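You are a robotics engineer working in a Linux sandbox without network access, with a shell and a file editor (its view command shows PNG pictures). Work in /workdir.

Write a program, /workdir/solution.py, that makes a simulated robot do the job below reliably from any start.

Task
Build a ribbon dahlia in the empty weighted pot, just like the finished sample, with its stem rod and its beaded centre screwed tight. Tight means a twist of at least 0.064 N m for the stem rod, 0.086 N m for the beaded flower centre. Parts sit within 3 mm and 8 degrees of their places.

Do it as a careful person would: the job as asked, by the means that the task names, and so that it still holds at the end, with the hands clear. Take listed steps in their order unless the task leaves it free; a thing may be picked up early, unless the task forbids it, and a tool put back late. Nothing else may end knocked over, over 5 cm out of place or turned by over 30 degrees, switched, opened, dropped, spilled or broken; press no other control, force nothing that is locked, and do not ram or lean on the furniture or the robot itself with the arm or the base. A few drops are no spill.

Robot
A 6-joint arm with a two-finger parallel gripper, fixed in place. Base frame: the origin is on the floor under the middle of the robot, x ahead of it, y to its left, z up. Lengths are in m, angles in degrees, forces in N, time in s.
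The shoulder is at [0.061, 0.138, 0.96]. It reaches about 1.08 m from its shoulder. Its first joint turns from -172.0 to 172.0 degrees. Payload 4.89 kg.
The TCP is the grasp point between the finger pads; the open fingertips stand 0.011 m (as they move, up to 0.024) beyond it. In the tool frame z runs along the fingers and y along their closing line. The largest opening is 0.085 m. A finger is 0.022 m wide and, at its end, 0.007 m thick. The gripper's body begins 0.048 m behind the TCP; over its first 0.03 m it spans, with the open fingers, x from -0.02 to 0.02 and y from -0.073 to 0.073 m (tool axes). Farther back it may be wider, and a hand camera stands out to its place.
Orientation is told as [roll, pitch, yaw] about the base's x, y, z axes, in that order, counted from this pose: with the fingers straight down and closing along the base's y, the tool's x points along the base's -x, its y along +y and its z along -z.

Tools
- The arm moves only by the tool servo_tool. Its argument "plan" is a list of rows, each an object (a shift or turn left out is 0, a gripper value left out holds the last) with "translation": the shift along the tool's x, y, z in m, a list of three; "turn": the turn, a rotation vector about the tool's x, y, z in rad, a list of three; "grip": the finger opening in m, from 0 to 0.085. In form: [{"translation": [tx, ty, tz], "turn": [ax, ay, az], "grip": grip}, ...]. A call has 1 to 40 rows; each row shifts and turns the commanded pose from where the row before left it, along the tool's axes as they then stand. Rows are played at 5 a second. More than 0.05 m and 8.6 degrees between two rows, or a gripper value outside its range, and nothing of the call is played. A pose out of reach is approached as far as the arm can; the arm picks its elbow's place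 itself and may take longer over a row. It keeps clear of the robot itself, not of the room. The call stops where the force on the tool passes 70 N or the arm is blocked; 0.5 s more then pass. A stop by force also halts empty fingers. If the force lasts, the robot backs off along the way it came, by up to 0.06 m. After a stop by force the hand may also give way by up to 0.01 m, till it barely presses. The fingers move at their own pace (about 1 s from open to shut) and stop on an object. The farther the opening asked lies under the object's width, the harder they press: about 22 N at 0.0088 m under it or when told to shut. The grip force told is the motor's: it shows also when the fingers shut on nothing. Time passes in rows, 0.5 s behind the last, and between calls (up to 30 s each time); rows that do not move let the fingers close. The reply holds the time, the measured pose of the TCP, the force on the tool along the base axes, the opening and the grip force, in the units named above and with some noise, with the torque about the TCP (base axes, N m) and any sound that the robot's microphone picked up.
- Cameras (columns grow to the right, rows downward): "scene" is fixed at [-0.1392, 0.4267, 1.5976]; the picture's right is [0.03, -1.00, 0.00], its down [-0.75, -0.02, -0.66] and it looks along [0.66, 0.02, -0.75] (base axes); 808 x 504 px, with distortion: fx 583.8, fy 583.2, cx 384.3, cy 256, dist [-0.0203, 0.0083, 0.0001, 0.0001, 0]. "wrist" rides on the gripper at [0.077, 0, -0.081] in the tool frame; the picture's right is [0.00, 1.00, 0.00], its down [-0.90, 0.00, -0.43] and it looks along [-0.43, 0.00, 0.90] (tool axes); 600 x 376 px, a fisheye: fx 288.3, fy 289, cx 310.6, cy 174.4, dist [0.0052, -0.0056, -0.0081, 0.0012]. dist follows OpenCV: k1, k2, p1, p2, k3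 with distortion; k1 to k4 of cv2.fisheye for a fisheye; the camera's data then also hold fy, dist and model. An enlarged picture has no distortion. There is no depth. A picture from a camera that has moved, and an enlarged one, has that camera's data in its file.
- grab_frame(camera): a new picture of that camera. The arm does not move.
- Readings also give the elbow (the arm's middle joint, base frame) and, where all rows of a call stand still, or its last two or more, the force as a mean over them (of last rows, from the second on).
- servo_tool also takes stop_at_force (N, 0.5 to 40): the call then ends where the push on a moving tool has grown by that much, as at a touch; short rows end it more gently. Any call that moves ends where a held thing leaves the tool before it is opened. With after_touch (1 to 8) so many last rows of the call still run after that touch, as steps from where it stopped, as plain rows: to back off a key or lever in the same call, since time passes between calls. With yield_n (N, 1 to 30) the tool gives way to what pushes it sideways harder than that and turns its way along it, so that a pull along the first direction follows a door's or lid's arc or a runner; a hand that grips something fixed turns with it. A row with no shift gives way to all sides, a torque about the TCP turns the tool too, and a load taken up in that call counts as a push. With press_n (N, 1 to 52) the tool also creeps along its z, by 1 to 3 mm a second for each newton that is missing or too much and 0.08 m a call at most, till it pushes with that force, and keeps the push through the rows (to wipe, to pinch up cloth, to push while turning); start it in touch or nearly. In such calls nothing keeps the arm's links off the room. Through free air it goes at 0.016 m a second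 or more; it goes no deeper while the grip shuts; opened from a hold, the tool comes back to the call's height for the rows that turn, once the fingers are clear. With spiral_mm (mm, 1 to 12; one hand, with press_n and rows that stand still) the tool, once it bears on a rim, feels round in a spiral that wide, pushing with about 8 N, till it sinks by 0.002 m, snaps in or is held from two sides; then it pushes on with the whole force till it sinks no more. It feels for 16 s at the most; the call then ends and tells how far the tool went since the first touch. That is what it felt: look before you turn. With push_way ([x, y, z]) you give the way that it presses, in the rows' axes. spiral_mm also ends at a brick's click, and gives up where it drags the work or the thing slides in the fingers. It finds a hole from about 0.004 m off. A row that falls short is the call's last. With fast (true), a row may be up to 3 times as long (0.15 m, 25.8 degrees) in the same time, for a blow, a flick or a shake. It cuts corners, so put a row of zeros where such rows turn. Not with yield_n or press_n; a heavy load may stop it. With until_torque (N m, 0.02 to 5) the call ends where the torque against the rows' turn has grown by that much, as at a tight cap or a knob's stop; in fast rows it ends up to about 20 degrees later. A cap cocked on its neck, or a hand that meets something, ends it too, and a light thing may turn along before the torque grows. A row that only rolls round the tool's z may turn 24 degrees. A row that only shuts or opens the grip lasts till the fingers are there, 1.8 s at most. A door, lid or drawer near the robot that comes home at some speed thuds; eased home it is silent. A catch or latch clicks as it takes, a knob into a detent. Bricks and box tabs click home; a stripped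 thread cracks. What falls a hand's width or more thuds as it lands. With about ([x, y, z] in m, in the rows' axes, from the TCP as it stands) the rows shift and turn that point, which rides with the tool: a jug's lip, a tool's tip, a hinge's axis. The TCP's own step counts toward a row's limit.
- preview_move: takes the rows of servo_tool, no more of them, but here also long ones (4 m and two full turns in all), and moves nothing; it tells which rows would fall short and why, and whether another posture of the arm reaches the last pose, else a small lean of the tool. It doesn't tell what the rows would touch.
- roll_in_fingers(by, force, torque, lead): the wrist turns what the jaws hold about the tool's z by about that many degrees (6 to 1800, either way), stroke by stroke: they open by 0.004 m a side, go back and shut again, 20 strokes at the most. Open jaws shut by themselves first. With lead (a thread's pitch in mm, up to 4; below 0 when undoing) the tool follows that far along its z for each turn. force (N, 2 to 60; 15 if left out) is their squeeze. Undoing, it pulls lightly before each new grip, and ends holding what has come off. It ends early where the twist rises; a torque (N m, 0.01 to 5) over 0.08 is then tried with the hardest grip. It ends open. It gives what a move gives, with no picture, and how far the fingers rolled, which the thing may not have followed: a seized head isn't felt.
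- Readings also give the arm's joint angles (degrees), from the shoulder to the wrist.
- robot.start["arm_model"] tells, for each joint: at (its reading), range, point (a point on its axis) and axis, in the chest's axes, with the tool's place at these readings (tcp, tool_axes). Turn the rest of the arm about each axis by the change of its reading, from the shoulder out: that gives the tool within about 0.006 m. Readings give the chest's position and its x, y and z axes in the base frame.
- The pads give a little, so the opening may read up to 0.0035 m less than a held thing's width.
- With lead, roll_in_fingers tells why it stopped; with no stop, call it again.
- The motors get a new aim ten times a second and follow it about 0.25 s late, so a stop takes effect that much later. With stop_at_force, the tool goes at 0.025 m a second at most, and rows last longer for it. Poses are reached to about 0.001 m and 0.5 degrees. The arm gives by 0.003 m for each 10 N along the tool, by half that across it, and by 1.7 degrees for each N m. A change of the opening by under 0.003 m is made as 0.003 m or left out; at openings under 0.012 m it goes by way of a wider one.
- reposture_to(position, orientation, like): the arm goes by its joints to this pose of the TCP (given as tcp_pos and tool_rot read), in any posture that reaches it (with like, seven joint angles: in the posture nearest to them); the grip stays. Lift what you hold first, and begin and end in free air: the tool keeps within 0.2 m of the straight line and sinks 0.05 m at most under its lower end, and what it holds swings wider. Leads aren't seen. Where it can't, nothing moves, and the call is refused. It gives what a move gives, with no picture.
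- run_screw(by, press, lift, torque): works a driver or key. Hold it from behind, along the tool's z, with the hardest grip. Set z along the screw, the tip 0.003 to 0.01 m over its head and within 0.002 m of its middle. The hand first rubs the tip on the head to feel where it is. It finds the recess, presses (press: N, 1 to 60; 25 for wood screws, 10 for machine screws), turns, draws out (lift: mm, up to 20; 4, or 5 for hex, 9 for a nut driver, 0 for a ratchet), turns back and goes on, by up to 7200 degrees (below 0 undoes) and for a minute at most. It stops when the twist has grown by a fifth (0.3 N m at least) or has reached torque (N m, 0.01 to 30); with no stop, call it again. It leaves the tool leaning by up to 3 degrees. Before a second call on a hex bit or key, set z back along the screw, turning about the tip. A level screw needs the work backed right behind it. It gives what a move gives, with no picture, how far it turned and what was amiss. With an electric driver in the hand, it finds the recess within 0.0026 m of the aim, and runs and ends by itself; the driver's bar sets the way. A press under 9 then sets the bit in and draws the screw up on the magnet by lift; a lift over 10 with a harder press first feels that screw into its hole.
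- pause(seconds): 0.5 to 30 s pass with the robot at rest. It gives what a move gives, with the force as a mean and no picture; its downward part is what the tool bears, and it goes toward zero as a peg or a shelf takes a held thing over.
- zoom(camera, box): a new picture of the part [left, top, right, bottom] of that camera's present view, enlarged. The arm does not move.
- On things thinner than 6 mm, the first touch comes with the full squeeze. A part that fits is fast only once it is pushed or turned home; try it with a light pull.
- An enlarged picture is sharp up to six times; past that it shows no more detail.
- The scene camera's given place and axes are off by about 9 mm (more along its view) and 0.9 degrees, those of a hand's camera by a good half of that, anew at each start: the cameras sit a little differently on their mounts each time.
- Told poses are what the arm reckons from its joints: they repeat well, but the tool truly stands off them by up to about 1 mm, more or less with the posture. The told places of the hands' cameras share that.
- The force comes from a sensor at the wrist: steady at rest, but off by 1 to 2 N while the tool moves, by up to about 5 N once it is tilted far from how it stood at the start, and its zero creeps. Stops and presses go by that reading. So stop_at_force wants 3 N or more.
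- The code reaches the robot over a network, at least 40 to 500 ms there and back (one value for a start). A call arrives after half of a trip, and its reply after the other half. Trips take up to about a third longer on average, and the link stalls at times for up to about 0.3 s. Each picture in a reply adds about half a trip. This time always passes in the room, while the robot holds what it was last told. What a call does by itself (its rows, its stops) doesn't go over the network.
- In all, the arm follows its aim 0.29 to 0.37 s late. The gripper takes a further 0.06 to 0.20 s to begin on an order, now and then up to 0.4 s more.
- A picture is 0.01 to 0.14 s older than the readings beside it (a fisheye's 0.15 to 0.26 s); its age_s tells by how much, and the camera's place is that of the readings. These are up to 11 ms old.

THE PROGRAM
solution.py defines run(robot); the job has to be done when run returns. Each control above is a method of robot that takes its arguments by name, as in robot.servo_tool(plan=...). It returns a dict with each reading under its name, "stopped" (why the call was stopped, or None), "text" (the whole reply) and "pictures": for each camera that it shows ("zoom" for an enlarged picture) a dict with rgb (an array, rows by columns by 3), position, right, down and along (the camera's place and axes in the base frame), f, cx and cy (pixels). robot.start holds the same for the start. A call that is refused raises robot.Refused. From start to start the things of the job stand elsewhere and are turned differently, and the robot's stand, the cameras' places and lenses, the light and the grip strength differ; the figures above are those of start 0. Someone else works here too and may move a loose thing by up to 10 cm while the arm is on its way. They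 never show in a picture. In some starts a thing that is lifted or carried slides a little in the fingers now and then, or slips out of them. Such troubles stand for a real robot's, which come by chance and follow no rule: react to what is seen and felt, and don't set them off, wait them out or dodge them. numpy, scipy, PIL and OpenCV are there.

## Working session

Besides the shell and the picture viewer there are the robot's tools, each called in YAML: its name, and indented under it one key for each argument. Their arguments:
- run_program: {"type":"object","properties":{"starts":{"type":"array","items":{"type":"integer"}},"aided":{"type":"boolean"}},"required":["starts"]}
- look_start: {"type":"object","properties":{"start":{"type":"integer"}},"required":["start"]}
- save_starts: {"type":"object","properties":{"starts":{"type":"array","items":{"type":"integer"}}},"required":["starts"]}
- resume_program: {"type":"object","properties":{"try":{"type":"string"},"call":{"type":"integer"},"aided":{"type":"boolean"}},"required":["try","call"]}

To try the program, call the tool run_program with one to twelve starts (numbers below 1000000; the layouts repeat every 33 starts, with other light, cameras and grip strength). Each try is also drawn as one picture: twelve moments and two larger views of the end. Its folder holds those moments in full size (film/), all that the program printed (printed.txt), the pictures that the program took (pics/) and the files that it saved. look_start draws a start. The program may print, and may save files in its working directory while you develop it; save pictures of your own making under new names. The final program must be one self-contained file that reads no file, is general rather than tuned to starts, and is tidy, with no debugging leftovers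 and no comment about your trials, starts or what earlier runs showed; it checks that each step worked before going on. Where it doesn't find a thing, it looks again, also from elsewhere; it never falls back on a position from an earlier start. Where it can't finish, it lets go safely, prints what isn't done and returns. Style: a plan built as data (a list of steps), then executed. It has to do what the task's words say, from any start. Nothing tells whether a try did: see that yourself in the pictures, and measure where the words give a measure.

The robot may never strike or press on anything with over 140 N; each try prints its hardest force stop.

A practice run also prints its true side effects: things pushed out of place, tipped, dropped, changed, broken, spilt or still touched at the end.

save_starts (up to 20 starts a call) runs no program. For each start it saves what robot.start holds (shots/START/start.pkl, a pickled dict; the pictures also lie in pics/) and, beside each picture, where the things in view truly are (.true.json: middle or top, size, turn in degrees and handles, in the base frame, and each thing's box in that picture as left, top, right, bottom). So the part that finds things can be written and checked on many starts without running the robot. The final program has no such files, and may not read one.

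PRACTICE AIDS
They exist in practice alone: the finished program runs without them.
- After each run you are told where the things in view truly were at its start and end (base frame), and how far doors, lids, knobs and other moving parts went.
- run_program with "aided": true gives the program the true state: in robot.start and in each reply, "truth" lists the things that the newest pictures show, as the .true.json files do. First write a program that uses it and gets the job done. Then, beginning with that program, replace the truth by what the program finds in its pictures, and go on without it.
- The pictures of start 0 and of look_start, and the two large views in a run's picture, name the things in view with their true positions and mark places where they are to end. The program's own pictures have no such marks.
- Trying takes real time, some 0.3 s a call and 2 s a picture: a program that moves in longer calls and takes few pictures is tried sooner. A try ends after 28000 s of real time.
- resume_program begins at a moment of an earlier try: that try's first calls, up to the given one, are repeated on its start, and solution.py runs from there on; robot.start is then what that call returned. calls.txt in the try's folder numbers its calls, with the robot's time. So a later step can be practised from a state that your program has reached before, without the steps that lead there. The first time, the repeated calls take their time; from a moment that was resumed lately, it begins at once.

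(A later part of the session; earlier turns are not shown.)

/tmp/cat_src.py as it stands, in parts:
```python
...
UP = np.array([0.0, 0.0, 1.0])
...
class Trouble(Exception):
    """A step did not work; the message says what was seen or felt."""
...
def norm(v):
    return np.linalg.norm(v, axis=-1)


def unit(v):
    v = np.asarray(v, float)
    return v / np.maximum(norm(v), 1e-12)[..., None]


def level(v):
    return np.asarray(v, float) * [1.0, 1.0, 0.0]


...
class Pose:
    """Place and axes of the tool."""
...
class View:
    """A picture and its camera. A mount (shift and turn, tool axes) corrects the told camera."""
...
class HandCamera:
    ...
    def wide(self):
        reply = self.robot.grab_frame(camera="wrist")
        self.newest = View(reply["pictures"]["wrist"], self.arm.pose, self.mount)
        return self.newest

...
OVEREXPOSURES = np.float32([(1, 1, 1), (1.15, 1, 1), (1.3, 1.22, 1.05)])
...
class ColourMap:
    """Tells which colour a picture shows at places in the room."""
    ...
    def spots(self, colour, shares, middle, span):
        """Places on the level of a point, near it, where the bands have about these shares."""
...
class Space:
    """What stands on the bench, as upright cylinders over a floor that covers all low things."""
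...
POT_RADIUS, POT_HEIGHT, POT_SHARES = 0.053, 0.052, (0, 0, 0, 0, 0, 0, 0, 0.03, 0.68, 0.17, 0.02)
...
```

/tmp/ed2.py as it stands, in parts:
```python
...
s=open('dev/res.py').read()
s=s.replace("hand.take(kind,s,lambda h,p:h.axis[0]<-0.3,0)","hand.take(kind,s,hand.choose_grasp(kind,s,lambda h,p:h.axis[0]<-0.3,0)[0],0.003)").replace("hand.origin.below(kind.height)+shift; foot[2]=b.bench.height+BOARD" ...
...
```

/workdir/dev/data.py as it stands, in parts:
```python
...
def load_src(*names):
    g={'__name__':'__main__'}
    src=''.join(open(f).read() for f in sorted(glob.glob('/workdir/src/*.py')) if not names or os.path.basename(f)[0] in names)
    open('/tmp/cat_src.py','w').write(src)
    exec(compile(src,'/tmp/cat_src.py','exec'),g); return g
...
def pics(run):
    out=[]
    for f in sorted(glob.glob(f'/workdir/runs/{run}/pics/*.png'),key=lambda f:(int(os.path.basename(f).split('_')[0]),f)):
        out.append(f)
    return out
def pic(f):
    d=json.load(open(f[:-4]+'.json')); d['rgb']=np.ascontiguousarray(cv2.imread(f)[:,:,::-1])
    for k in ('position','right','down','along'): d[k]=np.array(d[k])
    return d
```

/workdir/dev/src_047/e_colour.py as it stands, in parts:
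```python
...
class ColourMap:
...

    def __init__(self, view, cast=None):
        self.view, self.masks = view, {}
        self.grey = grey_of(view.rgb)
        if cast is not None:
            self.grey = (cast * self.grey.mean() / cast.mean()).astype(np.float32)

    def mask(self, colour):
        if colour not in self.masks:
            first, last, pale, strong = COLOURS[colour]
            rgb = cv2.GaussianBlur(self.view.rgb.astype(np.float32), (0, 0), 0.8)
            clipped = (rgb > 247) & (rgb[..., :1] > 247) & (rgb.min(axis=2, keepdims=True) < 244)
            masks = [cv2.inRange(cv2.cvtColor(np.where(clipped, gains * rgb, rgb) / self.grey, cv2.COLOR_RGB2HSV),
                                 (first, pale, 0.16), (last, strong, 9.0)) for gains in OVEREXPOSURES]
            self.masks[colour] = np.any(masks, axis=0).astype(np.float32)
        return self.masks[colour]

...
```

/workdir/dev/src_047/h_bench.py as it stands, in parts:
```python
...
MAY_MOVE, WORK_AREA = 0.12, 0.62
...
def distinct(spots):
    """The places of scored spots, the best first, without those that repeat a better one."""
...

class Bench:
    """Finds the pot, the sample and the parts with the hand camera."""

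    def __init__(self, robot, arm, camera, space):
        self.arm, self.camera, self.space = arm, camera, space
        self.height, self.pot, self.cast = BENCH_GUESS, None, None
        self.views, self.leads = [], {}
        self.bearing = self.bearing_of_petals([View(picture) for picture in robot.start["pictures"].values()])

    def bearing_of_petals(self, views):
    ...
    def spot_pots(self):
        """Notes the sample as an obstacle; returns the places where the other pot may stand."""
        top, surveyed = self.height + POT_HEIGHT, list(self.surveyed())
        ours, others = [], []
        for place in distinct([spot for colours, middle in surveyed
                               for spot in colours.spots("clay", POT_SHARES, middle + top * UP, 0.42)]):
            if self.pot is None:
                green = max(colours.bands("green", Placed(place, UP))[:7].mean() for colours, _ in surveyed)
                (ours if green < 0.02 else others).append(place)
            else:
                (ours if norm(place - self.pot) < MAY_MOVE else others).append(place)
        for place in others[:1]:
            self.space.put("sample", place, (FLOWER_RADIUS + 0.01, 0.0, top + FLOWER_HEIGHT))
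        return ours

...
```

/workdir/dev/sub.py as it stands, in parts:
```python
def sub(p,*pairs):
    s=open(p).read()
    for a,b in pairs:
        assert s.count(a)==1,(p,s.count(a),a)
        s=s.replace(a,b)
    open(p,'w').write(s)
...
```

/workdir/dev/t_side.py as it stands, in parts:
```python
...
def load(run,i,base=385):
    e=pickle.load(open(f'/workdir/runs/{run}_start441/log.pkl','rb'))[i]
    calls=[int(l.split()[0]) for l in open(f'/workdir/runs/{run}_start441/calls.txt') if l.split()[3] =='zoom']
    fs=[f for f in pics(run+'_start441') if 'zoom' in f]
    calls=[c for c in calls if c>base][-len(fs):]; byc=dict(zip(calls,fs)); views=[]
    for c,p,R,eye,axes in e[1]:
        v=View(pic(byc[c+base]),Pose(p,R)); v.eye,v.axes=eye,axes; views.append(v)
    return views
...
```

View /tmp/s.png

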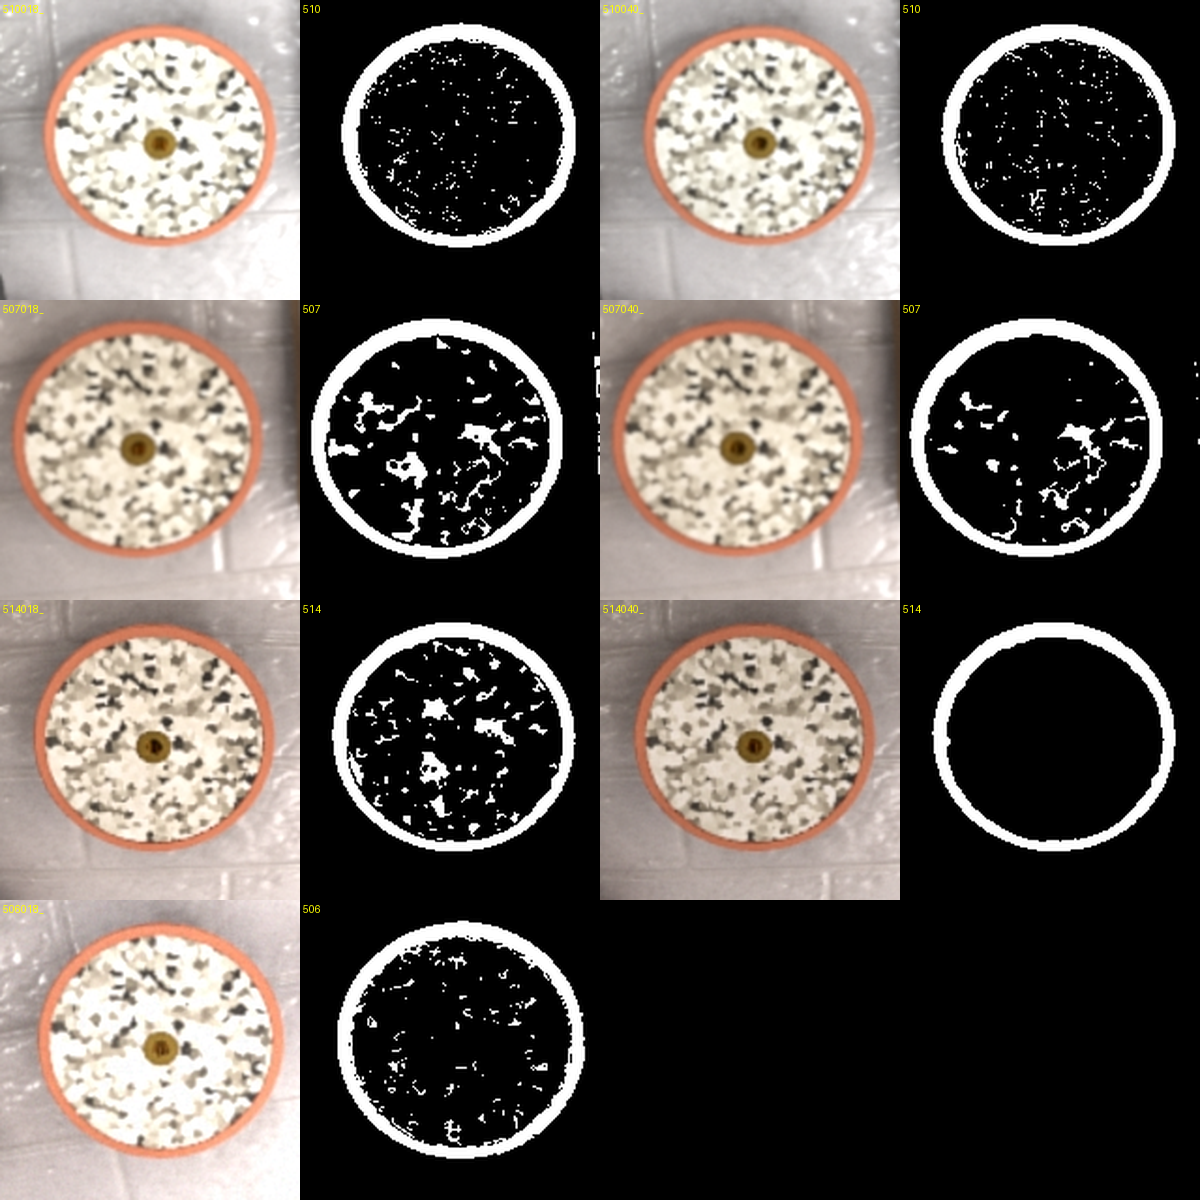

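```bash
cd /workdir && cat src/d_outline.py; ls runs | wc -l; ls runs | tr '\n' ' '; df -h /workdir | tail -1
```

```text
# --------------------------------------------------------------------------- outlines

@dataclass(frozen=True)
class Shape:
    """The edges that a round thing shows. Depths count down from its top."""
    rims: tuple = ()        # whole circles: radius, depth
    arcs: tuple = ()        # circles that show only toward the eye: radius, depth
    sides: tuple = ()       # cylinders: radius, depth from, depth to
    balls: tuple = ()       # radius, depth
    shown: float = 180.0    # how far round the rims show, to either side of the eye
    grain: float = 0.0004   # the finest detail that is matched


def outline(shape, placed, eye):
    """Points on the visible edges, as offsets from the top, and the edges' directions."""
    axis, sight = placed.axis, eye - placed.top
    aside = sight - (sight @ axis) * axis
    near = unit(aside + 1e-9 * across(axis)[0])
    left = np.cross(axis, near)
    offsets, directions = [], []

    def circle(middle, radius, first, second, half_turn):
        count = int(np.clip(radius * half_turn / shape.grain * 0.8, 8, 60))
        angle = half_turn * (2 * (np.arange(count)[:, None] + 0.5) / count - 1)
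        offsets.append(middle + radius * (np.cos(angle) * first + np.sin(angle) * second))
        directions.append(np.cos(angle) * second - np.sin(angle) * first)

    for radius, depth in shape.rims:
        circle(-depth * axis, radius, near, left, np.radians(shape.shown))
    for radius, depth in shape.arcs:
        circle(-depth * axis, radius, near, left, np.radians(65))
    for radius, start, end in shape.sides:
        seen = (end - start) * norm(aside) / norm(sight)
        count = int(min(30, 0.4 * seen / shape.grain))
        lead = min(0.9, radius / max(norm(aside), 1e-9))
        for side in (-1, 1):
            edge = radius * (lead * near + side * np.sqrt(1 - lead ** 2) * left)
            offsets.append(edge - np.linspace(start, end, count)[:, None] * axis)
            directions.append(np.tile(axis, (count, 1)))
    for radius, depth in shape.balls:
        line_of_sight = unit(sight + depth * axis)
        circle(-depth * axis, radius, np.cross(line_of_sight, left), left, np.radians(140))
    return np.vstack(offsets), np.vstack(directions)


def drawn(shape, placed, view):
    """The outline in a picture: offsets from the top, pixels and the edges' normals."""
    offsets, directions = outline(shape, placed, view.eye)
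    pixels = view.pixels(placed.top + offsets)
    along = unit(view.pixels(placed.top + offsets + 1e-5 * directions) - pixels)
    return offsets, pixels, along[:, ::-1] * [1, -1]


def doubled(normals):
    """Directions with their angle doubled, so that opposite ones are alike."""
    x, y = normals[..., 0], normals[..., 1]
    return np.stack([x * x - y * y, 2 * x * y], axis=-1)


class EdgeMap:
    """The edges of an enlarged picture, at the grain of a shape that stands at a point."""

    def __init__(self, view, shape, point):
        self.view, self.shape = view, shape
        self.grain = max(1.0, shape.grain * view.scale(point))
        tones = np.sqrt(view.rgb.astype(np.float32) / 255)
        self.smooth = cv2.GaussianBlur(tones, (0, 0), max(0.8, 0.35 * self.grain))
        small = cv2.resize(self.smooth, None, fx=1 / self.grain, fy=1 / self.grain,
                           interpolation=cv2.INTER_AREA)
        slope = np.stack([cv2.Sobel(small, cv2.CV_32F, *order) / 8 for order in ((1, 0), (0, 1))], -1)
        power = (slope ** 2).sum(axis=(2, 3))
        faint = 3 * np.quantile(power, 0.3) + 4e-5
        self.field = (doubled(slope).sum(axis=2) / (power + faint)[..., None]).astype(np.float32)

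    def shrunk(self, pixels):
        return (pixels + 0.5) / self.grain - 0.5

    def support(self, placed):
        """How well the picture's edges run along the outline, from 0 to 1."""
        _, pixels, normals = drawn(self.shape, placed, self.view)
        found = sample(self.field, self.shrunk(pixels)[None])[0]
        return float(np.mean((found * doubled(normals)).sum(axis=1) * self.view.inside(pixels)))

    def matches(self, guess, reach):
        """The best few shifts of a guess across the picture, as support and ray to the top."""
        _, pixels, normals = drawn(self.shape, guess, self.view)
        top = self.view.pixels(guess.top)
        spots = np.rint((pixels - top) / self.grain).astype(int)
        low = spots.min(axis=0)
        stencil = np.zeros((*(spots.max(axis=0) - low + 1)[::-1], 2), np.float32)
        np.add.at(stencil, tuple((spots - low).T[::-1]), doubled(normals) / len(spots))
        span = int(np.ceil(reach * self.view.scale(guess.top) / self.grain))
        middle = np.rint(self.shrunk(top))
        corner = middle + low - span
        window = cv2.warpAffine(self.field, np.array([[1, 0, -corner[0]], [0, 1, -corner[1]]]),
                                (stencil.shape[1] + 2 * span, stencil.shape[0] + 2 * span))
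        scores = cv2.matchTemplate(window, stencil, cv2.TM_CCORR)
        found = []
        for _ in range(3):
            _, score, _, spot = cv2.minMaxLoc(scores)
            cv2.circle(scores, spot, 5, -1.0, -1)
            found.append((score, self.view.ray((middle + spot - span + 0.5) * self.grain - 0.5)))
        return found

    def edges_near(self, placed, reach):
        """For outline points: their offsets, the nearest edge pixels, normals and weights."""
        offsets, pixels, normals = drawn(self.shape, placed, self.view)
        steps = np.linspace(-reach, reach, 25) * self.grain
        spots = pixels[:, None] + steps[:, None] * normals[:, None]
        half = 0.25 * self.grain * normals[:, None]
        strength = norm(sample(self.smooth, spots + half) - sample(self.smooth, spots - half))
        peaks = (strength[:, 1:-1] >= strength[:, :-2]) & (strength[:, 1:-1] > strength[:, 2:])
        nearness = np.exp(-1.5 * (steps[1:-1] / steps[-1]) ** 2)
        best = np.argmax(np.sqrt(strength[:, 1:-1]) * peaks * nearness, axis=1)
        rows = np.arange(len(pixels))
        before, at, after = (strength[rows, best + k] for k in range(3))
        fine = 0.5 * (after - before) / np.maximum(2 * at - before - after, 1e-6)
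        shift = steps[best + 1] + np.clip(fine, -0.5, 0.5) * (steps[1] - steps[0])
        edges = pixels + shift[:, None] * normals
        weights = peaks[rows, best] * self.view.inside(edges) * at / (at + 0.01)
        return offsets, edges, normals, weights


def meeting_point(eyes, rays):
    """The point nearest to some rays, and by how much the farthest one misses it."""
    planes = [np.eye(3) - np.outer(ray, ray) for ray in rays]
    point = np.linalg.solve(sum(planes), sum(plane @ eye for plane, eye in zip(planes, eyes)))
    return point, max(norm(plane @ (point - eye)) for plane, eye in zip(planes, eyes))


def fitted(maps, placed, belief):
    """Draws an outline onto the edges of the pictures. belief gives misfits to what is known."""
    for reach in (2.5, 1.8, 1.2, 1.0):
        found = [edge_map.edges_near(placed, reach) for edge_map in maps]
        sideways = np.array(across(placed.axis))

        def moved(x):
            spin = rotation(x[3:] @ sideways)
            return Placed(placed.top + x[:3], spin @ placed.axis), spin

        def misfits(x):
            trial, spin = moved(x)
            parts = [belief(trial)]
            for edge_map, (offsets, edges, normals, weights) in zip(maps, found):
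                gap = ((edge_map.view.pixels(trial.top + offsets @ spin.T) - edges) * normals).sum(axis=1)
                gap = gap / (0.2 * reach * edge_map.grain)
                parts.append(weights * np.sign(gap) * np.sqrt(np.log1p(gap ** 2)))
            return np.concatenate(parts)

        placed = moved(least_squares(misfits, np.zeros(5), x_scale=[1e-3] * 3 + [0.05] * 2,
                                     max_nfev=12).x)[0]
    return placed


def near_to(guess, shift, angle):
    """A belief that a thing lies within about a shift and an angle of a guess."""
    return lambda placed: np.concatenate([(placed.top - guess.top) / shift,
                                          (placed.axis - guess.axis) / np.radians(angle)])


def locate(views, shape, guesses, reach, belief=None):
    """Finds a shape within reach of one of some guesses; returns its place and its support."""
    maps = [EdgeMap(view, shape, guesses[0].top) for view in views]
    eyes = [view.eye for view in views]
    trials = []
    for guess in guesses:
        for found in product(*(edge_map.matches(guess, reach) for edge_map in maps)):
            scores, rays = zip(*found)
            if len(views) == 1:
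                top, miss = eyes[0] + rays[0] * norm(guess.top - eyes[0]), 0.0
            else:
                top, miss = meeting_point(eyes, rays)
            if miss < 0.002 and norm(top - guess.top) < 2 * reach + 0.01:
                trials.append((np.mean(scores), Placed(top, guess.axis)))
    results, tried = [(-1.0, guesses[0], 0.0)], []
    for _, trial in sorted(trials, key=lambda entry: -entry[0]):
        if len(tried) < 4 and all(norm(trial.top - other.top) > 0.002
                                  or angle_between(trial.axis, other.axis) > 15 for other in tried):
            tried.append(trial)
            placed = fitted(maps, trial, belief or near_to(trial, 0.01, 15))
            support = float(np.mean([edge_map.support(placed) for edge_map in maps]))
            results.append((support - (0.02 * norm(belief(placed)) if belief else 0.0), placed, support))
    return max(results, key=lambda entry: entry[0])[1:]


def axes_round(axis, spread, step):
    """Directions about a step apart, within an angle of an axis, the nearest first."""
    first = across(axis)[0]
    axes = [axis]
    for tilt in np.arange(step, spread + 1e-6, step):
        count = int(np.ceil(360 * np.sin(np.radians(tilt)) / step))
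        axes += [turn(axis, 360 * k / count) @ turn(first, tilt) @ axis for k in range(count)]
    return axes


def measured_mount(sightings, start):
    """The camera's mount and a point's place, from pictures and the point's pixel in each."""
    def misfits(x):
        gaps = [(x[:3] - start) / 0.03, x[3:6] / 0.02, x[6:] / 0.03]
        for view, pixel in sightings:
            corrected = View(view.picture, view.tool, x[3:])
            gaps.append((corrected.pixels(x[:3]) - pixel) / (0.0003 * corrected.scale(x[:3])))
        return np.concatenate(gaps)

    fit = least_squares(misfits, np.concatenate([start, np.zeros(6)]), x_scale=0.001, loss="soft_l1")
    return fit.x[3:], fit.x[:3], 0.0003 * float(np.sqrt(np.mean(fit.fun[9:] ** 2)))

107
002_start1 004_start0 005_start0 006_start0 007_start0 008_start0 009_start2 010_start2 011_start2 012_start2 013_start2 014_start17 015_start17 016_start0 016_start18 016_start22 016_start27 016_start31 016_start32 016_start5 016_start8 017_start17 017_start2 018_start17 018_start2 019_start2 020_start2 021_start100 021_start104 021_start107 021_start117 022_start107 023_start104 024_start199 024_start203 024_start205 024_start207 024_start213 024_start217 024_start220 024_start223 024_start226 024_start228 030_start203 030_start207 030_start232 030_start238 030_start250 030_start258 030_start260 031_start429 031_start432 031_start433 031_start435 031_start439 031_start440 031_start441 031_start442 031_start443 031_start454 032_start431 032_start445 032_start446 032_start449 032_start450 032_start452 032_start453 032_start455 032_start460 032_start461 033_start432 034_start432 035_start432 036_start441 037_start441 038_start441 039_start441 040_start441 041_start441 042_start441 043_start441 044_start441 045_start441 046_start495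 046_start496 046_start497 046_start498 046_start499 046_start500 046_start501 046_start502 046_start503 046_start504 046_start505 047_start500 047_start503 048_start506 048_start507 048_start508 048_start509 048_start510 048_start511 048_start512 048_start513 048_start514 048_start515 048_start516 /dev/vda        252G  7.2G   75G   9% /
```

```bash
cd /workdir && ls runs/048_start510 runs/032_start449; cat > dev/t_pot2.py <<'EOF'
from data import *
G=load_src(); globals().update(G)
ALL=OVEREXPOSURES.copy()
runs=[r for r in sorted(os.listdir('/workdir/runs')) if r[:3] in('024','030','031','032','046','048')]
for run in runs:
    fs=pics(run)[:40]
    sv=[];close=None
    for f in fs[3:]:
        p=pic(f)
        if 'wrist' in f and p['position'][2]<1.15: close=p; break
        sv.append(p)
    if close is None: print(run,'no close'); continue
    row=[]
    for gains in (ALL,ALL[:1]):
        G['OVEREXPOSURES']=gains
        sp=[]
        for p in sv:
            v=View(p); mid=level(v.eye)+0.25*unit(level(v.axes[:,2]))
            sp+=ColourMap(v).spots('clay',POT_SHARES,mid+0.812*UP,0.42)
        v=View(close); aim=v.eye+v.axes[:,2]*(0.812-v.eye[2])/v.axes[2,2]
        near=sorted(m for m,q in sp if norm(level(q-aim))<0.07)
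        far=sorted(m for m,q in sp if norm(level(q-aim))>=0.07)
        cm=ColourMap(v)
        lv=[min([m for m,q in cm.spots('clay',POT_SHARES,aim+r*UP,0.173) if norm(level(q-aim))<0.1],default=9) for r in (-0.024,-0.012,0,0.012,0.024)]
        row.append('survey %s other %s close %s'%(np.round(near[:2],2),np.round(far[:1],2),np.round(lv,2)))
    print(run[:3],run[9:],' | '.join(row),flush=True)
EOF
cd dev && timeout 570 python3 t_pot2.py 2>&1 | sed 's/  */ /g' | cut -c1-200
```

```text
runs/032_start449:
calls.txt
film
film.png
pics
printed.txt
solution.py

runs/048_start510:
calls.txt
film
film.png
pics
printed.txt
solution.py
024 199 survey [0.2 0.21] other [0.24] close [0.49 0.25 0.37 9. 9. ] | survey [0.03 0.04] other [0.17] close [0.48 0.18 0.25 0.46 9. ]
024 203 survey [0.13 0.14] other [0.16] close [0.52 0.32 0.36 0.54 9. ] | survey [0.09 0.13] other [0.15] close [0.49 0.18 0.19 0.39 9. ]
024 205 survey [0.03 0.05] other [0.18] close [0.38 0.17 0.26 9. 9. ] | survey [0.03 0.05] other [0.18] close [0.38 0.17 0.26 9. 9. ]
024 207 survey [0.06 0.18] other [0.21] close [0.53 0.27 0.32 9. 9. ] | survey [0.3 0.4] other [0.26] close [9 9 9 9 9]
024 213 survey [0.06 0.23] other [0.14] close [0.29 0.14 0.26 9. 9. ] | survey [0.04 0.05] other [0.14] close [0.29 0.14 0.26 9. 9. ]
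024 217 survey [0.03 0.04] other [0.15] close [0.53 0.35 0.21 0.3 9. ] | survey [0.03 0.04] other [0.15] close [0.53 0.35 0.21 0.3 9. ]
024 220 survey [0.06 0.14] other [0.14] close [0.5 0.34 0.16 0.32 9. ] | survey [0.06 0.14] other [0.14] close [0.53 0.39 0.21 0.3 9. ]
024 223 survey [0.17 0.19] other [0.12] close [0.41 0.22 0.34 9. 9. ] | survey [0.05 0.06] other [0.12] close [0.45 0.18 0.26 9. 9. ]
024 226 survey [0.06 0.07] other [0.16] close [0.34 0.32 0.43 9. 9. ] | survey [0.06 0.06] other [0.16] close [0.24 0.19 0.3 9. 9. ]
024 228 survey [0.05 0.14] other [0.14] close [0.47 0.11 0.21 0.49 9. ] | survey [0.05 0.13] other [0.14] close [0.47 0.11 0.21 0.49 9. ]
030 203 survey [0.13 0.14] other [0.16] close [0.55 0.37 0.4 9. 9. ] | survey [0.09 0.12] other [0.15] close [0.49 0.19 0.19 0.4 9. ]
030 207 survey [0.05 0.18] other [0.2] close [0.54 0.27 0.31 9. 9. ] | survey [0.28 0.41] other [0.25] close [9 9 9 9 9]
030 232 survey [0.04 0.06] other [0.12] close [0.51 0.19 0.21 0.39 9. ] | survey [0.04 0.06] other [0.12] close [0.51 0.19 0.21 0.39 9. ]
030 238 survey [0.05 0.12] other [0.18] close [0.53 0.45 0.2 0.29 9. ] | survey [0.05 0.12] other [0.18] close [0.55 0.48 0.2 0.27 9. ]
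030 250 survey [0.1 0.2] other [0.14] close [9. 0.45 0.33 0.41 9. ] | survey [0.04 0.05] other [0.14] close [0.53 0.41 0.19 0.27 9. ]
030 258 survey [0.05 0.09] other [0.11] close [0.55 0.47 0.19 0.26 9. ] | survey [0.05 0.09] other [0.11] close [0.55 0.47 0.19 0.26 9. ]
030 260 survey [0.06 0.07] other [0.15] close [0.42 0.22 0.31 9. 9. ] | survey [0.06 0.07] other [0.15] close [0.42 0.19 0.26 9. 9. ]
031 429 survey [0.12 0.14] other [0.11] close [0.46 0.17 0.25 9. 9. ] | survey [0.04 0.11] other [0.11] close [0.46 0.17 0.25 9. 9. ]
031 432 survey [0.03 0.06] other [0.12] close [0.54 0.44 0.2 0.27 9. ] | survey [0.03 0.06] other [0.12] close [0.54 0.44 0.2 0.27 9. ]
031 433 survey [0.04 0.05] other [0.17] close [0.15 0.22 0.38 9. 9. ] | survey [0.04 0.05] other [0.17] close [0.15 0.22 0.38 9. 9. ]
031 435 survey [0.03 0.06] other [0.15] close [0.47 0.34 0.42 9. 9. ] | survey [0.03 0.06] other [0.15] close [0.43 0.16 0.25 9. 9. ]
031 439 survey [0.03 0.04] other [0.13] close [0.5 0.16 0.23 0.46 9. ] | survey [0.03 0.04] other [0.13] close [0.5 0.16 0.23 0.46 9. ]
031 440 survey [0.08 0.09] other [0.11] close [0.5 0.2 0.25 0.43 9. ] | survey [0.08 0.08] other [0.11] close [0.51 0.19 0.24 0.42 9. ]
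031 441 survey [0.11 0.26] other [0.14] close [0.47 0.19 0.29 9. 9. ] | survey [0.07 0.08] other [0.14] close [0.46 0.12 0.24 0.54 9. ]
031 442 survey [0.05 0.1 ] other [0.12] close [0.52 0.34 0.44 9. 9. ] | survey [0.05 0.06] other [0.12] close [0.47 0.15 0.25 0.54 9. ]
031 443 survey [0.08 0.12] other [0.09] close [0.54 0.33 0.38 9. 9. ] | survey [0.07 0.08] other [0.09] close [0.51 0.17 0.22 0.4 9. ]
031 454 survey [0.03 0.09] other [0.17] close [0.51 0.34 0.43 9. 9. ] | survey [0.03 0.09] other [0.17] close [0.44 0.15 0.25 9. 9. ]
032 431 survey [0.18 0.19] other [0.15] close [0.48 0.18 0.26 9. 9. ] | survey [0.06 0.18] other [0.15] close [0.48 0.18 0.26 9. 9. ]
032 445 survey [0.15 0.15] other [0.18] close [0.22 0.19 0.31 9. 9. ] | survey [0.15 0.15] other [0.18] close [0.22 0.19 0.31 9. 9. ]
032 446 survey [0.03 0.04] other [0.16] close [0.55 0.48 0.18 0.26 9. ] | survey [0.03 0.04] other [0.16] close [0.55 0.48 0.18 0.26 9. ]
032 449 survey [0.06 0.08] other [0.13] close [0.48 0.22 0.3 9. 9. ] | survey [0.06 0.06] other [0.13] close [0.48 0.14 0.24 0.51 9. ]
032 450 survey [0.04 0.07] other [0.17] close [0.52 0.43 0.22 0.33 9. ] | survey [0.04 0.07] other [0.17] close [0.55 0.46 0.19 0.27 9. ]
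032 452 survey [0.06 0.07] other [0.16] close [0.39 0.17 0.25 9. 9. ] | survey [0.06 0.07] other [0.16] close [0.39 0.17 0.25 9. 9. ]
032 453 survey [0.06 0.06] other [0.11] close [0.53 0.41 0.15 0.24 9. ] | survey [0.06 0.06] other [0.11] close [0.53 0.42 0.14 0.23 9. ]
032 455 survey [0.05 0.08] other [0.13] close [0.43 0.19 0.26 9. 9. ] | survey [0.05 0.08] other [0.13] close [0.43 0.19 0.26 9. 9. ]
032 460 survey [0.14 0.16] other [0.17] close [0.11 0.2 0.39 9. 9. ] | survey [0.14 0.15] other [0.17] close [0.11 0.2 0.39 9. 9. ]
032 461 survey [0.11 0.15] other [0.15] close [0.42 0.19 0.26 9. 9. ] | survey [0.11 0.14] other [0.15] close [0.42 0.19 0.26 9. 9. ]
046 495 survey [0.04 0.11] other [0.11] close [0.5 0.25 0.18 0.31 9. ] | survey [0.04 0.11] other [0.11] close [0.5 0.25 0.18 0.31 9. ]
046 496 survey [0.08 0.09] other [0.17] close [0.25 0.18 0.29 9. 9. ] | survey [0.08 0.09] other [0.17] close [0.25 0.18 0.29 9. 9. ]
046 497 survey [0.18 0.35] other [0.17] close [0.48 0.29 0.4 9. 9. ] | survey [0.1 0.16] other [0.14] close [0.47 0.1 0.2 0.49 9. ]
046 498 survey [0.06 0.08] other [0.14] close [0.48 0.17 0.25 0.55 9. ] | survey [0.06 0.07] other [0.14] close [0.48 0.17 0.25 0.55 9. ]
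046 499 survey [0.22 0.27] other [0.16] close [0.19 0.29 0.5 9. 9. ] | survey [0.03 0.06] other [0.16] close [0.14 0.23 0.41 9. 9. ]
046 500 survey [0.1 0.12] other [0.15] close [0.51 0.34 0.18 0.29 9. ] | survey [0.1 0.12] other [0.15] close [0.51 0.34 0.18 0.29 9. ]
046 501 survey [0.02 0.04] other [0.16] close [0.48 0.17 0.25 0.54 9. ] | survey [0.02 0.04] other [0.16] close [0.48 0.17 0.25 0.54 9. ]
046 502 survey [0.06 0.07] other [0.2] close [0.19 0.22 0.35 9. 9. ] | survey [0.06 0.07] other [0.2] close [0.19 0.22 0.35 9. 9. ]
046 503 survey [0.05 0.07] other [0.17] close [0.38 0.19 0.29 9. 9. ] | survey [0.05 0.07] other [0.17] close [0.45 0.2 0.27 9. 9. ]
046 504 survey [0.1 0.16] other [0.14] close [0.41 0.19 0.3 9. 9. ] | survey [0.04 0.06] other [0.14] close [0.44 0.18 0.26 9. 9. ]
046 505 survey [0.03 0.08] other [0.14] close [0.47 0.16 0.25 9. 9. ] | survey [0.03 0.08] other [0.14] close [0.47 0.16 0.25 9. 9. ]
048 506 survey [0.19 0.31] other [0.14] close [0.46 0.16 0.28 9. 9. ] | survey [0.09 0.1 ] other [0.13] close [0.5 0.18 0.26 0.51 9. ]
048 507 survey [0.05 0.12] other [0.15] close [9 9 9 9 9] | survey [0.05 0.08] other [0.15] close [0.5 0.24 0.17 0.32 9. ]
048 508 survey [0.08 0.09] other [0.1] close [0.49 0.13 0.24 0.5 9. ] | survey [0.08 0.09] other [0.1] close [0.49 0.13 0.24 0.5 9. ]
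048 509 survey [0.07 0.1 ] other [0.11] close [0.48 0.14 0.24 0.52 9. ] | survey [0.07 0.1 ] other [0.11] close [0.48 0.14 0.24 0.52 9. ]
048 510 survey [0.07 0.12] other [0.13] close [0.13 0.28 9. 9. 9. ] | survey [0.07 0.11] other [0.13] close [0.14 0.24 9. 9. 9. ]
048 511 survey [0.07 0.07] other [0.16] close [0.52 0.32 0.19 0.29 9. ] | survey [0.07 0.07] other [0.16] close [0.52 0.32 0.19 0.29 9. ]
048 512 survey [0.04 0.05] other [0.14] close [0.51 0.24 0.22 0.36 9. ] | survey [0.04 0.05] other [0.14] close [0.51 0.24 0.22 0.36 9. ]
048 513 survey [0.03 0.04] other [0.12] close [0.53 0.27 0.22 0.33 9. ] | survey [0.03 0.03] other [0.12] close [0.53 0.27 0.22 0.33 9. ]
048 514 survey [0.03 0.16] other [0.17] close [9 9 9 9 9] | survey [0.03 0.04] other [0.17] close [0.44 0.17 0.26 9. 9. ]
048 515 survey [0.07 0.12] other [0.15] close [0.29 0.19 0.29 9. 9. ] | survey [0.07 0.12] other [0.15] close [0.29 0.19 0.29 9. 9. ]
048 516 survey [0.03 0.05] other [0.14] close [0.53 0.38 0.17 0.26 9. ] | survey [0.03 0.05] other [0.14] close [0.53 0.38 0.17 0.26 9. ]
```

```bash
cd /workdir && diff -r src dev/src_047 && cmp solution.py dev/solution_047.py && echo "workspace = build 047" && cat dev/sub.py && grep -n "ColourMap(" src/*.py && cat src/i_hand.py
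```

```text
workspace = build 047
def sub(p,*pairs):
    s=open(p).read()
    for a,b in pairs:
        assert s.count(a)==1,(p,s.count(a),a)
        s=s.replace(a,b)
    open(p,'w').write(s)
def between(p,a,b,new):
    s=open(p).read(); i=s.index(a); j=s.index(b,i) if b else len(s)
    open(p,'w').write(s[:i]+new+s[j:])
src/h_bench.py:49:        maps = [ColourMap(view) for view in views]
src/h_bench.py:77:            yield ColourMap(view), level(view.eye) + 0.25 * unit(level(view.axes[:, 2]))
src/h_bench.py:123:        spots = ColourMap(self.camera.wide()).spots("clay", POT_SHARES, place, MAY_MOVE + POT_RADIUS)
src/h_bench.py:193:            colours = ColourMap(self.camera.wide(), self.cast)
src/j_job.py:82:        return bearing_of(leaves_of(ColourMap(self.camera.wide(), self.bench.cast), Placed(self.seat, UP)))

# --------------------------------------------------------------------------- handling

class Hand:
    """Takes parts up, knows how they sit in the fingers, and puts them down again."""

    def __init__(self, arm, camera, space, bench):
        self.arm, self.camera, self.space, self.bench = arm, camera, space, bench
        self.kind = self.held = self.origin = self.gripped = None

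    def holds(self, kind, held):
        self.kind, self.held = kind, held
        self.space.load = kind.bulk(held) if kind else np.zeros((0, 3))

    def clutter(self, kind, sighting, pose):
        """How much of the room for the open fingers is taken by other things, from 0 to 1."""
        x, y = np.meshgrid(np.linspace(-0.012, 0.012, 9), kind.opening / 2 + np.linspace(0, 0.01, 5))
        x, y = np.vstack([x, x]), np.vstack([y, -y])
        tips = pose.to_world(np.stack([x, y, 0 * x + fingertip(kind.opening)], axis=-1))
        board_top = self.bench.height + BOARD
        taken = sighting.colours.shows("any", tips)[0]
        on_board = sighting.colours.shows("board", level(tips) + board_top * UP)[0]
        return float(np.mean(taken + 3 * on_board * (tips[..., 2] < board_top + 0.001)))

    def has_room(self, kind, pose):
        """Whether the open hand can come down to a pose and leave it again."""
        return all(self.space.fits(near, kind.opening, but=("rod",))
                   for near in (pose, pose.shifted(0.02 * UP), pose.backed(0.05)))

    def choose_grasp(self, kind, sighting, usable, attempt):
        """The easiest pose of the fingers, and their lean, that also let the part be put in its place."""
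        placed = sighting.placed
        outward, choices = heading(placed.top), []
        for turned, lean in product(range(-150, 151, 10), range(-45, 46, 5)):
            if kind.overlap(lean) > 0.0035:
                pose = kind.grasp(placed, outward + turned, lean)
                slant, closing = angle_between(pose.R[:, 2], -UP), abs(pose.R[2, 1])
                cost = (abs(lean) / 25 + (slant / 45) ** 4 + 3 * closing + abs(turned - 50 * (attempt % 2)) / 200
                        + (0 if kind is ROD else 3 * self.clutter(kind, sighting, pose)))
                choices.append((cost, lean, pose))
        for _, lean, pose in sorted(choices, key=lambda choice: choice[0]):
            lowest = pose.p[2] + (fingertip(kind.widths[0]) * pose.R[2, 2] - FINGER_HALF_WIDTH * abs(pose.R[2, 0])
                                  - kind.opening / 2 * abs(pose.R[2, 1]))
            if (lowest > self.bench.height + 0.0015 and usable(placed.seen_from(pose), pose)
                    and self.has_room(kind, pose)):
                return pose, lean
        raise Trouble(f"the fingers cannot get at the {kind.name}")

    def seen_again(self, shape, guesses, reach, belief):
        """Finds a shape whose place is nearly known in one more close picture."""
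        offsets, _ = outline(shape, guesses[0], self.arm.pose.to_world(CAMERA))
        view = self.camera.close_up(guesses[0].top + offsets, 0.005 + reach)
        return locate([view], shape, guesses, reach, belief)

    def take(self, kind, sighting, pose, slack):
        """Grips a part on the bench at a pose, or at most some slack short of it."""
        arm, placed, above = self.arm, sighting.placed, pose.backed(0.05)
        self.space.travel(above, kind.opening)
        arm.settle(above, placed.seen_from(pose).top)
        shape, least = (kind.on_side, GOOD_SUPPORT / 2) if sighting.fallen else (kind.shape, GOOD_SUPPORT - 0.15)
        seen, support = self.seen_again(shape, [placed], 0.004, near_to(placed, 0.0005, 1))
        if support < least or norm(seen.top - placed.top) > 0.003:
            raise Trouble(f"the {kind.name} is no longer where it was")
        if arm.probe(pose) > slack:
            arm.move(above)
            raise Trouble(f"the fingers met something before they were round the {kind.name}")
        arm.grip(0.0)
        if not kind.widths[0] <= arm.width <= kind.widths[1]:
            width = arm.width
            arm.grip(kind.opening)
            arm.move(above)
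            raise Trouble(f"the fingers closed to {1000 * width:.0f} mm, which is not the {kind.name}")
        held = placed.seen_from(arm.pose)
        self.origin, self.gripped = sighting, arm.pose
        self.space.things.pop("rod", None)
        self.holds(kind, Placed(held.top * [1, 0, 1], unit(held.axis * [1, 0, 1])))

    def lift(self):
        """Raises the held part over the low things."""
        arm = self.arm
        rise = max(0.02, self.space.floor + 0.005 - arm.aim.to_world(self.space.load)[:, 2].min())
        clear, high = arm.aim.shifted(0.02 * UP), self.space.raised(arm.aim, arm.aim.p[2] + rise)
        arm.follow(line(arm.aim, clear, step=0.007) + line(clear, high, step=0.015))

    def is_empty(self):
        return self.arm.width < self.kind.widths[0] - 0.002

    def check_hold(self):
        """Measures how the part sits in the fingers; returns how far its lower end has moved."""
        kind, pose, before = self.kind, self.arm.pose, self.held
        if self.is_empty():
            raise Trouble(f"the {kind.name} is no longer in the fingers")
        shape, mark = kind.in_fingers
        play = 4.0 if kind.is_wide else 1.0

        def in_hand(placed):
            return Placed(placed.below(-mark), placed.axis).seen_from(pose)

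        def belief(placed):
            local = in_hand(placed)
            return np.concatenate([(local.top - before.top) / [0.0005 * play, 0.0003 * play, 0.002],
                                   (local.axis - before.axis) / np.radians([2, 0.5 * play, 2])])

        placed = before.carried_to(pose)
        guesses = [Placed(placed.below(mark), turn(pose.R[:, 1], angle) @ placed.axis)
                   for angle in ((0,) if kind is ROD else (0, -10, 10, -20, 20))]
        seen, support = self.seen_again(shape, guesses, 0.025 if kind is ROD else 0.008, belief)
        if support < GOOD_SUPPORT - 0.15:
            return 0.0
        held = in_hand(seen)
        if kind is not ROD and not kind.is_wide and angle_between(held.axis, before.axis) < 3.5:
            held = Placed(held.top, before.axis)
        self.holds(kind, held)
        return float(norm(held.below(kind.height) - before.below(kind.height)))

    def pose_for(self, bottom, yaw, kind=None, held=None):
        """The pose that holds a part upright, with its lower end at a place."""
        kind, held = kind or self.kind, held or self.held
        return placing(held.below(kind.height), bottom, uprighting(held.axis, yaw))

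    def let_go(self):
        self.arm.grip(self.kind.opening)
        self.holds(None, None)

    def put_down(self, pose):
        """Lowers the held part until it touches the bench at about a pose, and leaves it."""
        arm = self.arm
        self.space.travel(self.space.raised(pose, pose.p[2] + 0.06))
        arm.move(pose.shifted(0.02 * UP), step=0.015)
        arm.probe(pose.shifted(-0.005 * UP))
        self.let_go()
        arm.move(arm.aim.backed(0.05))

    def put_back(self):
        """Sets the held part down as it lay."""
        R, origin = self.gripped.R, self.origin.placed
        self.put_down(placing(self.held.top, origin.top, rotation(swing(R @ self.held.axis, origin.axis)) @ R))

    def ways_to_stand_up(self, kind, placed):
        """Poses that take a fallen part and set it down: nearly upright, or else with its top turned aside."""
        ground = placed.below(kind.height / 2) - kind.radius * UP
        outward, tip = heading(ground), fingertip(0.0)
        ends = [placed, Placed(placed.below(kind.height), -placed.axis)] if kind is SLEEVE else [placed]
        for lying in sorted(ends, key=lambda end: end.axis @ toward(outward)):
            corner = lying.below(kind.height - 2 * FINGER_HALF_WIDTH) - (kind.radius - 0.002) * UP
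            pose = placing([FINGER_HALF_WIDTH, 0, tip], corner, facing(bearing_of(-lying.axis), 30))
            for turned, side in product((90, 110, 70, 130), (1, -1)):
                yield pose, placing(pose.to_local(lying.below(kind.height)), ground,
                                    facing(outward + side * turned, -48))
        pose = placing([0, 0, tip], ground + 0.002 * UP, facing(bearing_of(placed.axis)))
        turns = wrap(outward + np.array([130, -130]) - bearing_of(placed.axis))
        for angle in sorted(turns[np.abs(turns) > 20], key=abs):
            yield pose, pose.turned(ground, angle)

    def stand_up(self, kind, sighting):
        """Stands a fallen part up where it lies, or turns it so that this can be done next."""
        for pose, down in self.ways_to_stand_up(kind, sighting.placed):
            if self.has_room(kind, pose) and self.has_room(kind, down):
                self.take(kind, sighting, pose, 0.003)
                self.lift()
                return self.put_down(down)
        raise Trouble(f"the fingers cannot get at the fallen {kind.name}")
```

```bash
cd /workdir && python3 - <<'EOF'
import sys; sys.path.insert(0,'dev')
from sub import *
sub('src/e_colour.py',
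("""    def __init__(self, view, cast=None):
        self.view, self.masks = view, {}
""","""    def __init__(self, view, cast=None, exposures=OVEREXPOSURES):
        self.view, self.exposures, self.masks = view, exposures, {}
"""),
("for gains in OVEREXPOSURES]","for gains in self.exposures]"))
sub('src/h_bench.py',
('''class Bench:
''','''def pots_in(view, middle, span, errors=(0.0,)):
    """Scored places near a point where a picture shows a pot's rim, for some errors of the camera's height."""
    maps = [ColourMap(view, exposures=exposures) for exposures in (OVEREXPOSURES[:1], OVEREXPOSURES)]
    return [(misfit, place - error * UP) for colours, error in product(maps, errors)
            for misfit, place in colours.spots("clay", POT_SHARES, middle + error * UP, span)]


class Bench:
'''),
('''                               for spot in colours.spots("clay", POT_SHARES, middle + top * UP, 0.42)]):''',
 '''                               for spot in pots_in(colours.view, middle + top * UP, 0.42)]):'''),
('''        spots = ColourMap(self.camera.wide()).spots("clay", POT_SHARES, place, MAY_MOVE + POT_RADIUS)
        if not spots:
            raise Trouble("the pot is not where it was seen")
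        start = insert = distinct(spots)[0]
''','''        spots = pots_in(self.camera.wide(), place, MAY_MOVE + POT_RADIUS, (-0.012, 0.0, 0.012))
        start = insert = next((spot for spot in distinct(spots) if norm(spot - place) < MAY_MOVE), place)
'''))
EOF
cat runs/03[12]_*/printed.txt runs/04[678]_*/printed.txt | sed 's/^c[0-9]* //' | grep -v "^The dahlia" | cut -c1-130 | sed 's/[0-9.]\+ mm/N mm/' | sort | uniq -c | sort -rn | head -40
cat > dev/t_pot3.py <<'EOF'
from data import *
G=load_src(); globals().update(G)
class A: pass
runs=[r for r in sorted(os.listdir('/workdir/runs')) if r[:3] in('024','030','031','032','046','048')]
for run in runs[int(sys.argv[1])::2]:
    sv=[];close=None
    for f in pics(run)[3:40]:
        p=pic(f)
        if 'wrist' in f and p['position'][2]<1.15: close=p; break
        sv.append(p)
    b=Bench.__new__(Bench); b.arm=A(); b.camera=A(); b.camera.mount=np.zeros(6); b.space=Space(b.arm,0.82); b.height=0.76; b.pot=None; b.leads={}
    b.views=[View(p,Pose(np.zeros(3),np.eye(3))) for p in sv]
    pl=b.spot_pots(); place=pl[0]
    sp=pots_in(View(close),place,MAY_MOVE+POT_RADIUS,(-0.012,0,0.012))
    near=sorted(((m,q) for m,q in sp if norm(q-place)<MAY_MOVE),key=lambda s:s[0])
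    print(run[9:],len(pl),'sample %.2f'%norm(level(b.space.things['sample'][0]-place)),'close %.2f off %.0f'%(near[0][0],1e3*norm(near[0][1]-place)),'rival',[round(m,2) for m,q in near if norm(q-near[0][1])>0.025][:1],flush=True)
EOF
cd dev; (python3 t_pot3.py 0 > /tmp/a0 2>&1 & python3 t_pot3.py 1 > /tmp/a1 2>&1; wait); paste /tmp/a0 /tmp/a1
```

```text
      7 find the empty pot: the pot is not where it was seen
      3 slide the leaf collar on the rod: the fingers closed to N mm, which is not the leaf collar
      3 find the empty pot: the views of the pot's insert do not agree
      2 slide the stem sleeve on the rod: the stem sleeve is no longer where it was
      1 stand the stem rod in the pot: the arm did not get there (stopped in row 6: the held thing left the tool; the commanded pose is no
      1 slide the stem sleeve on the rod: the arm did not get there (stopped in row 4: the held thing left the tool; the commanded pose is
      1 slide the leaf collar on the rod: the leaf collar is no longer where it was
      1 slide the largest petal ring on the rod: the largest petal ring is no longer where it was
      1 slide the large petal ring on the rod: the large petal ring is no longer where it was
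      1 slide the large petal ring on the rod: the fingers closed to N mm, which is not the large petal ring
      1 slide the large petal ring on the rod: the arm did not get there (stopped in row 5: the held thing left the tool; the commanded po
      1 slide the calyx on the rod: the fingers closed to N mm, which is not the calyx
      1 set the beaded centre on the rod: the arm did not get there (stopped in row 5: the held thing left the tool; the commanded pose is
      1 Not done: find the empty pot; stand the stem rod in the pot; screw the stem rod down; tighten the stem rod; slide the stem sleeve 
      1 !! [465 t716] stopped in row 5: the held thing left the tool; the commanded pose is now the measured one [] [0.5113, 0.6502, 1.026
      1 !! [46 t95] stopped in row 6: the held thing left the tool; the commanded pose is now the measured one [] [0.8964, 0.3515, 1.0039]
      1 !! [215 t416] stopped in row 4: the held thing left the tool; the commanded pose is now the measured one [] [0.6434, 0.488, 0.9666
Traceback (most recent call last):	Traceback (most recent call last):
  File "/workdir/dev/t_pot3.py", line 16, in <module>	  File "/workdir/dev/t_pot3.py", line 16, in <module>
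    print(run[9:],len(pl),'sample %.2f'%norm(level(b.space.things['sample'][0]-place)),'close %.2f off %.0f'%(near[0][0],1e3*norm(near[0][1]-place)),'rival',[round(m,2) for m,q in near if norm(q-near[0][1])>0.025][:1],flush=True)	    print(run[9:],len(pl),'sample %.2f'%norm(level(b.space.things['sample'][0]-place)),'close %.2f off %.0f'%(near[0][0],1e3*norm(near[0][1]-place)),'rival',[round(m,2) for m,q in near if norm(q-near[0][1])>0.025][:1],flush=True)
ValueError: operands could not be broadcast together with shapes (5,) (3,) 	ValueError: operands could not be broadcast together with shapes (5,) (3,) 
```

```bash
cd /workdir/dev && sed -i "s/norm(level(b.space.things\['sample'\]\[0\]-place))/norm(np.ravel(b.space.things['sample'])[:2]-place[:2])/" t_pot3.py && (python3 t_pot3.py 0 > /tmp/a0 2>&1 & python3 t_pot3.py 1 > /tmp/a1 2>&1; wait); paste /tmp/a0 /tmp/a1
```

```text
199 3 sample 0.19 close 0.18 off 11 rival []	203 1 sample 0.20 close 0.18 off 3 rival []
205 1 sample 0.23 close 0.17 off 9 rival []	207 1 sample 0.18 close 0.27 off 1 rival []
213 1 sample 0.20 close 0.14 off 6 rival []	217 1 sample 0.20 close 0.20 off 6 rival []
220 1 sample 0.23 close 0.17 off 4 rival []	223 1 sample 0.21 close 0.18 off 3 rival []
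226 1 sample 0.22 close 0.18 off 10 rival []	228 1 sample 0.21 close 0.11 off 3 rival []
203 1 sample 0.20 close 0.19 off 5 rival []	207 1 sample 0.18 close 0.27 off 1 rival []
232 1 sample 0.19 close 0.19 off 3 rival []	238 1 sample 0.24 close 0.20 off 4 rival []
250 1 sample 0.20 close 0.19 off 4 rival []	258 1 sample 0.23 close 0.18 off 9 rival []
260 1 sample 0.24 close 0.19 off 6 rival []	429 1 sample 0.27 close 0.17 off 7 rival []
432 1 sample 0.23 close 0.20 off 1 rival []	433 1 sample 0.23 close 0.22 off 7 rival []
435 1 sample 0.20 close 0.16 off 4 rival []	439 1 sample 0.24 close 0.16 off 3 rival []
440 1 sample 0.23 close 0.19 off 6 rival []	441 1 sample 0.24 close 0.12 off 2 rival []
442 1 sample 0.21 close 0.15 off 2 rival []	443 1 sample 0.23 close 0.17 off 7 rival []
454 1 sample 0.21 close 0.15 off 9 rival []	431 1 sample 0.22 close 0.18 off 10 rival []
445 1 sample 0.19 close 0.19 off 7 rival []	446 1 sample 0.25 close 0.18 off 7 rival []
449 1 sample 0.21 close 0.14 off 3 rival []	450 1 sample 0.24 close 0.19 off 4 rival []
452 1 sample 0.26 close 0.17 off 6 rival []	453 1 sample 0.24 close 0.14 off 9 rival []
455 1 sample 0.21 close 0.19 off 5 rival []	460 1 sample 0.26 close 0.20 off 13 rival []
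461 1 sample 0.20 close 0.19 off 7 rival []	495 1 sample 0.27 close 0.18 off 1 rival []
496 1 sample 0.19 close 0.18 off 10 rival []	497 1 sample 0.22 close 0.10 off 6 rival []
498 1 sample 0.23 close 0.17 off 3 rival []	499 1 sample 0.23 close 0.23 off 8 rival []
500 1 sample 0.20 close 0.18 off 1 rival []	501 1 sample 0.19 close 0.17 off 3 rival []
502 1 sample 0.23 close 0.22 off 9 rival []	503 1 sample 0.23 close 0.19 off 5 rival []
504 1 sample 0.18 close 0.18 off 9 rival []	505 1 sample 0.24 close 0.17 off 6 rival []
506 1 sample 0.23 close 0.16 off 3 rival []	507 1 sample 0.24 close 0.17 off 3 rival []
508 1 sample 0.21 close 0.13 off 5 rival []	509 1 sample 0.23 close 0.14 off 1 rival []
510 1 sample 0.20 close 0.24 off 3 rival []	511 1 sample 0.20 close 0.19 off 1 rival []
512 1 sample 0.24 close 0.22 off 6 rival []	513 1 sample 0.21 close 0.22 off 3 rival []
514 1 sample 0.20 close 0.18 off 9 rival []	515 1 sample 0.21 close 0.19 off 5 rival []
516 1 sample 0.23 close 0.17 off 6 rival []	
```

```bash
cd /workdir && cat > dev/t_extra.py <<'EOF'
from data import *
for run in [r for r in sorted(os.listdir('/workdir/runs')) if r[:3] in('031','032','046','047','048')]:
    W=[]
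    for f in pics(run):
        if 'wrist' in f:
            d=json.load(open(f[:-4]+'.json')); W.append((int(os.path.basename(f).split('_')[0]),d['position']))
    sv=[n for n,p in W if p[2]>1.27 and n>1]
    groups=[]
    for n in sv:
        if groups and n-groups[-1][-1]<8: groups[-1].append(n)
        else: groups.append([n])
    calls=len(open(f'/workdir/runs/{run}/calls.txt').readlines())
    print(run,'calls',calls,'wide',len(W),'surveys',[(g[0],len(g)) for g in groups])
EOF
cd dev && python3 t_extra.py
```

```text
031_start429 calls 812 wide 21 surveys [(3, 4)]
031_start432 calls 758 wide 21 surveys [(3, 4)]
031_start433 calls 840 wide 21 surveys [(3, 4)]
031_start435 calls 831 wide 22 surveys [(3, 4)]
031_start439 calls 715 wide 21 surveys [(3, 4)]
031_start440 calls 786 wide 22 surveys [(3, 4)]
031_start441 calls 801 wide 22 surveys [(3, 4)]
031_start442 calls 747 wide 22 surveys [(3, 4)]
031_start443 calls 724 wide 21 surveys [(3, 4)]
031_start454 calls 1015 wide 22 surveys [(3, 4)]
032_start431 calls 790 wide 24 surveys [(3, 4)]
032_start445 calls 748 wide 21 surveys [(3, 4)]
032_start446 calls 816 wide 21 surveys [(3, 4)]
032_start449 calls 745 wide 21 surveys [(3, 4)]
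032_start450 calls 873 wide 27 surveys [(3, 4), (34, 5)]
032_start452 calls 788 wide 22 surveys [(3, 4)]
032_start453 calls 819 wide 23 surveys [(3, 4)]
032_start455 calls 723 wide 21 surveys [(3, 4)]
032_start460 calls 732 wide 21 surveys [(3, 4)]
032_start461 calls 743 wide 23 surveys [(3, 4)]
046_start495 calls 702 wide 21 surveys [(3, 4)]
046_start496 calls 899 wide 22 surveys [(3, 4)]
046_start497 calls 843 wide 21 surveys [(3, 4)]
046_start498 calls 775 wide 22 surveys [(3, 4)]
046_start499 calls 818 wide 22 surveys [(3, 4)]Traceback (most recent call last):
  File "/workdir/dev/t_extra.py", line 12, in <module>
    calls=len(open(f'/workdir/runs/{run}/calls.txt').readlines())
              ~~~~^^^^^^^^^^^^^^^^^^^^^^^^^^^^^^^^^^
FileNotFoundError: [Errno 2] No such file or directory: '/workdir/runs/046_start500/calls.txt'
```

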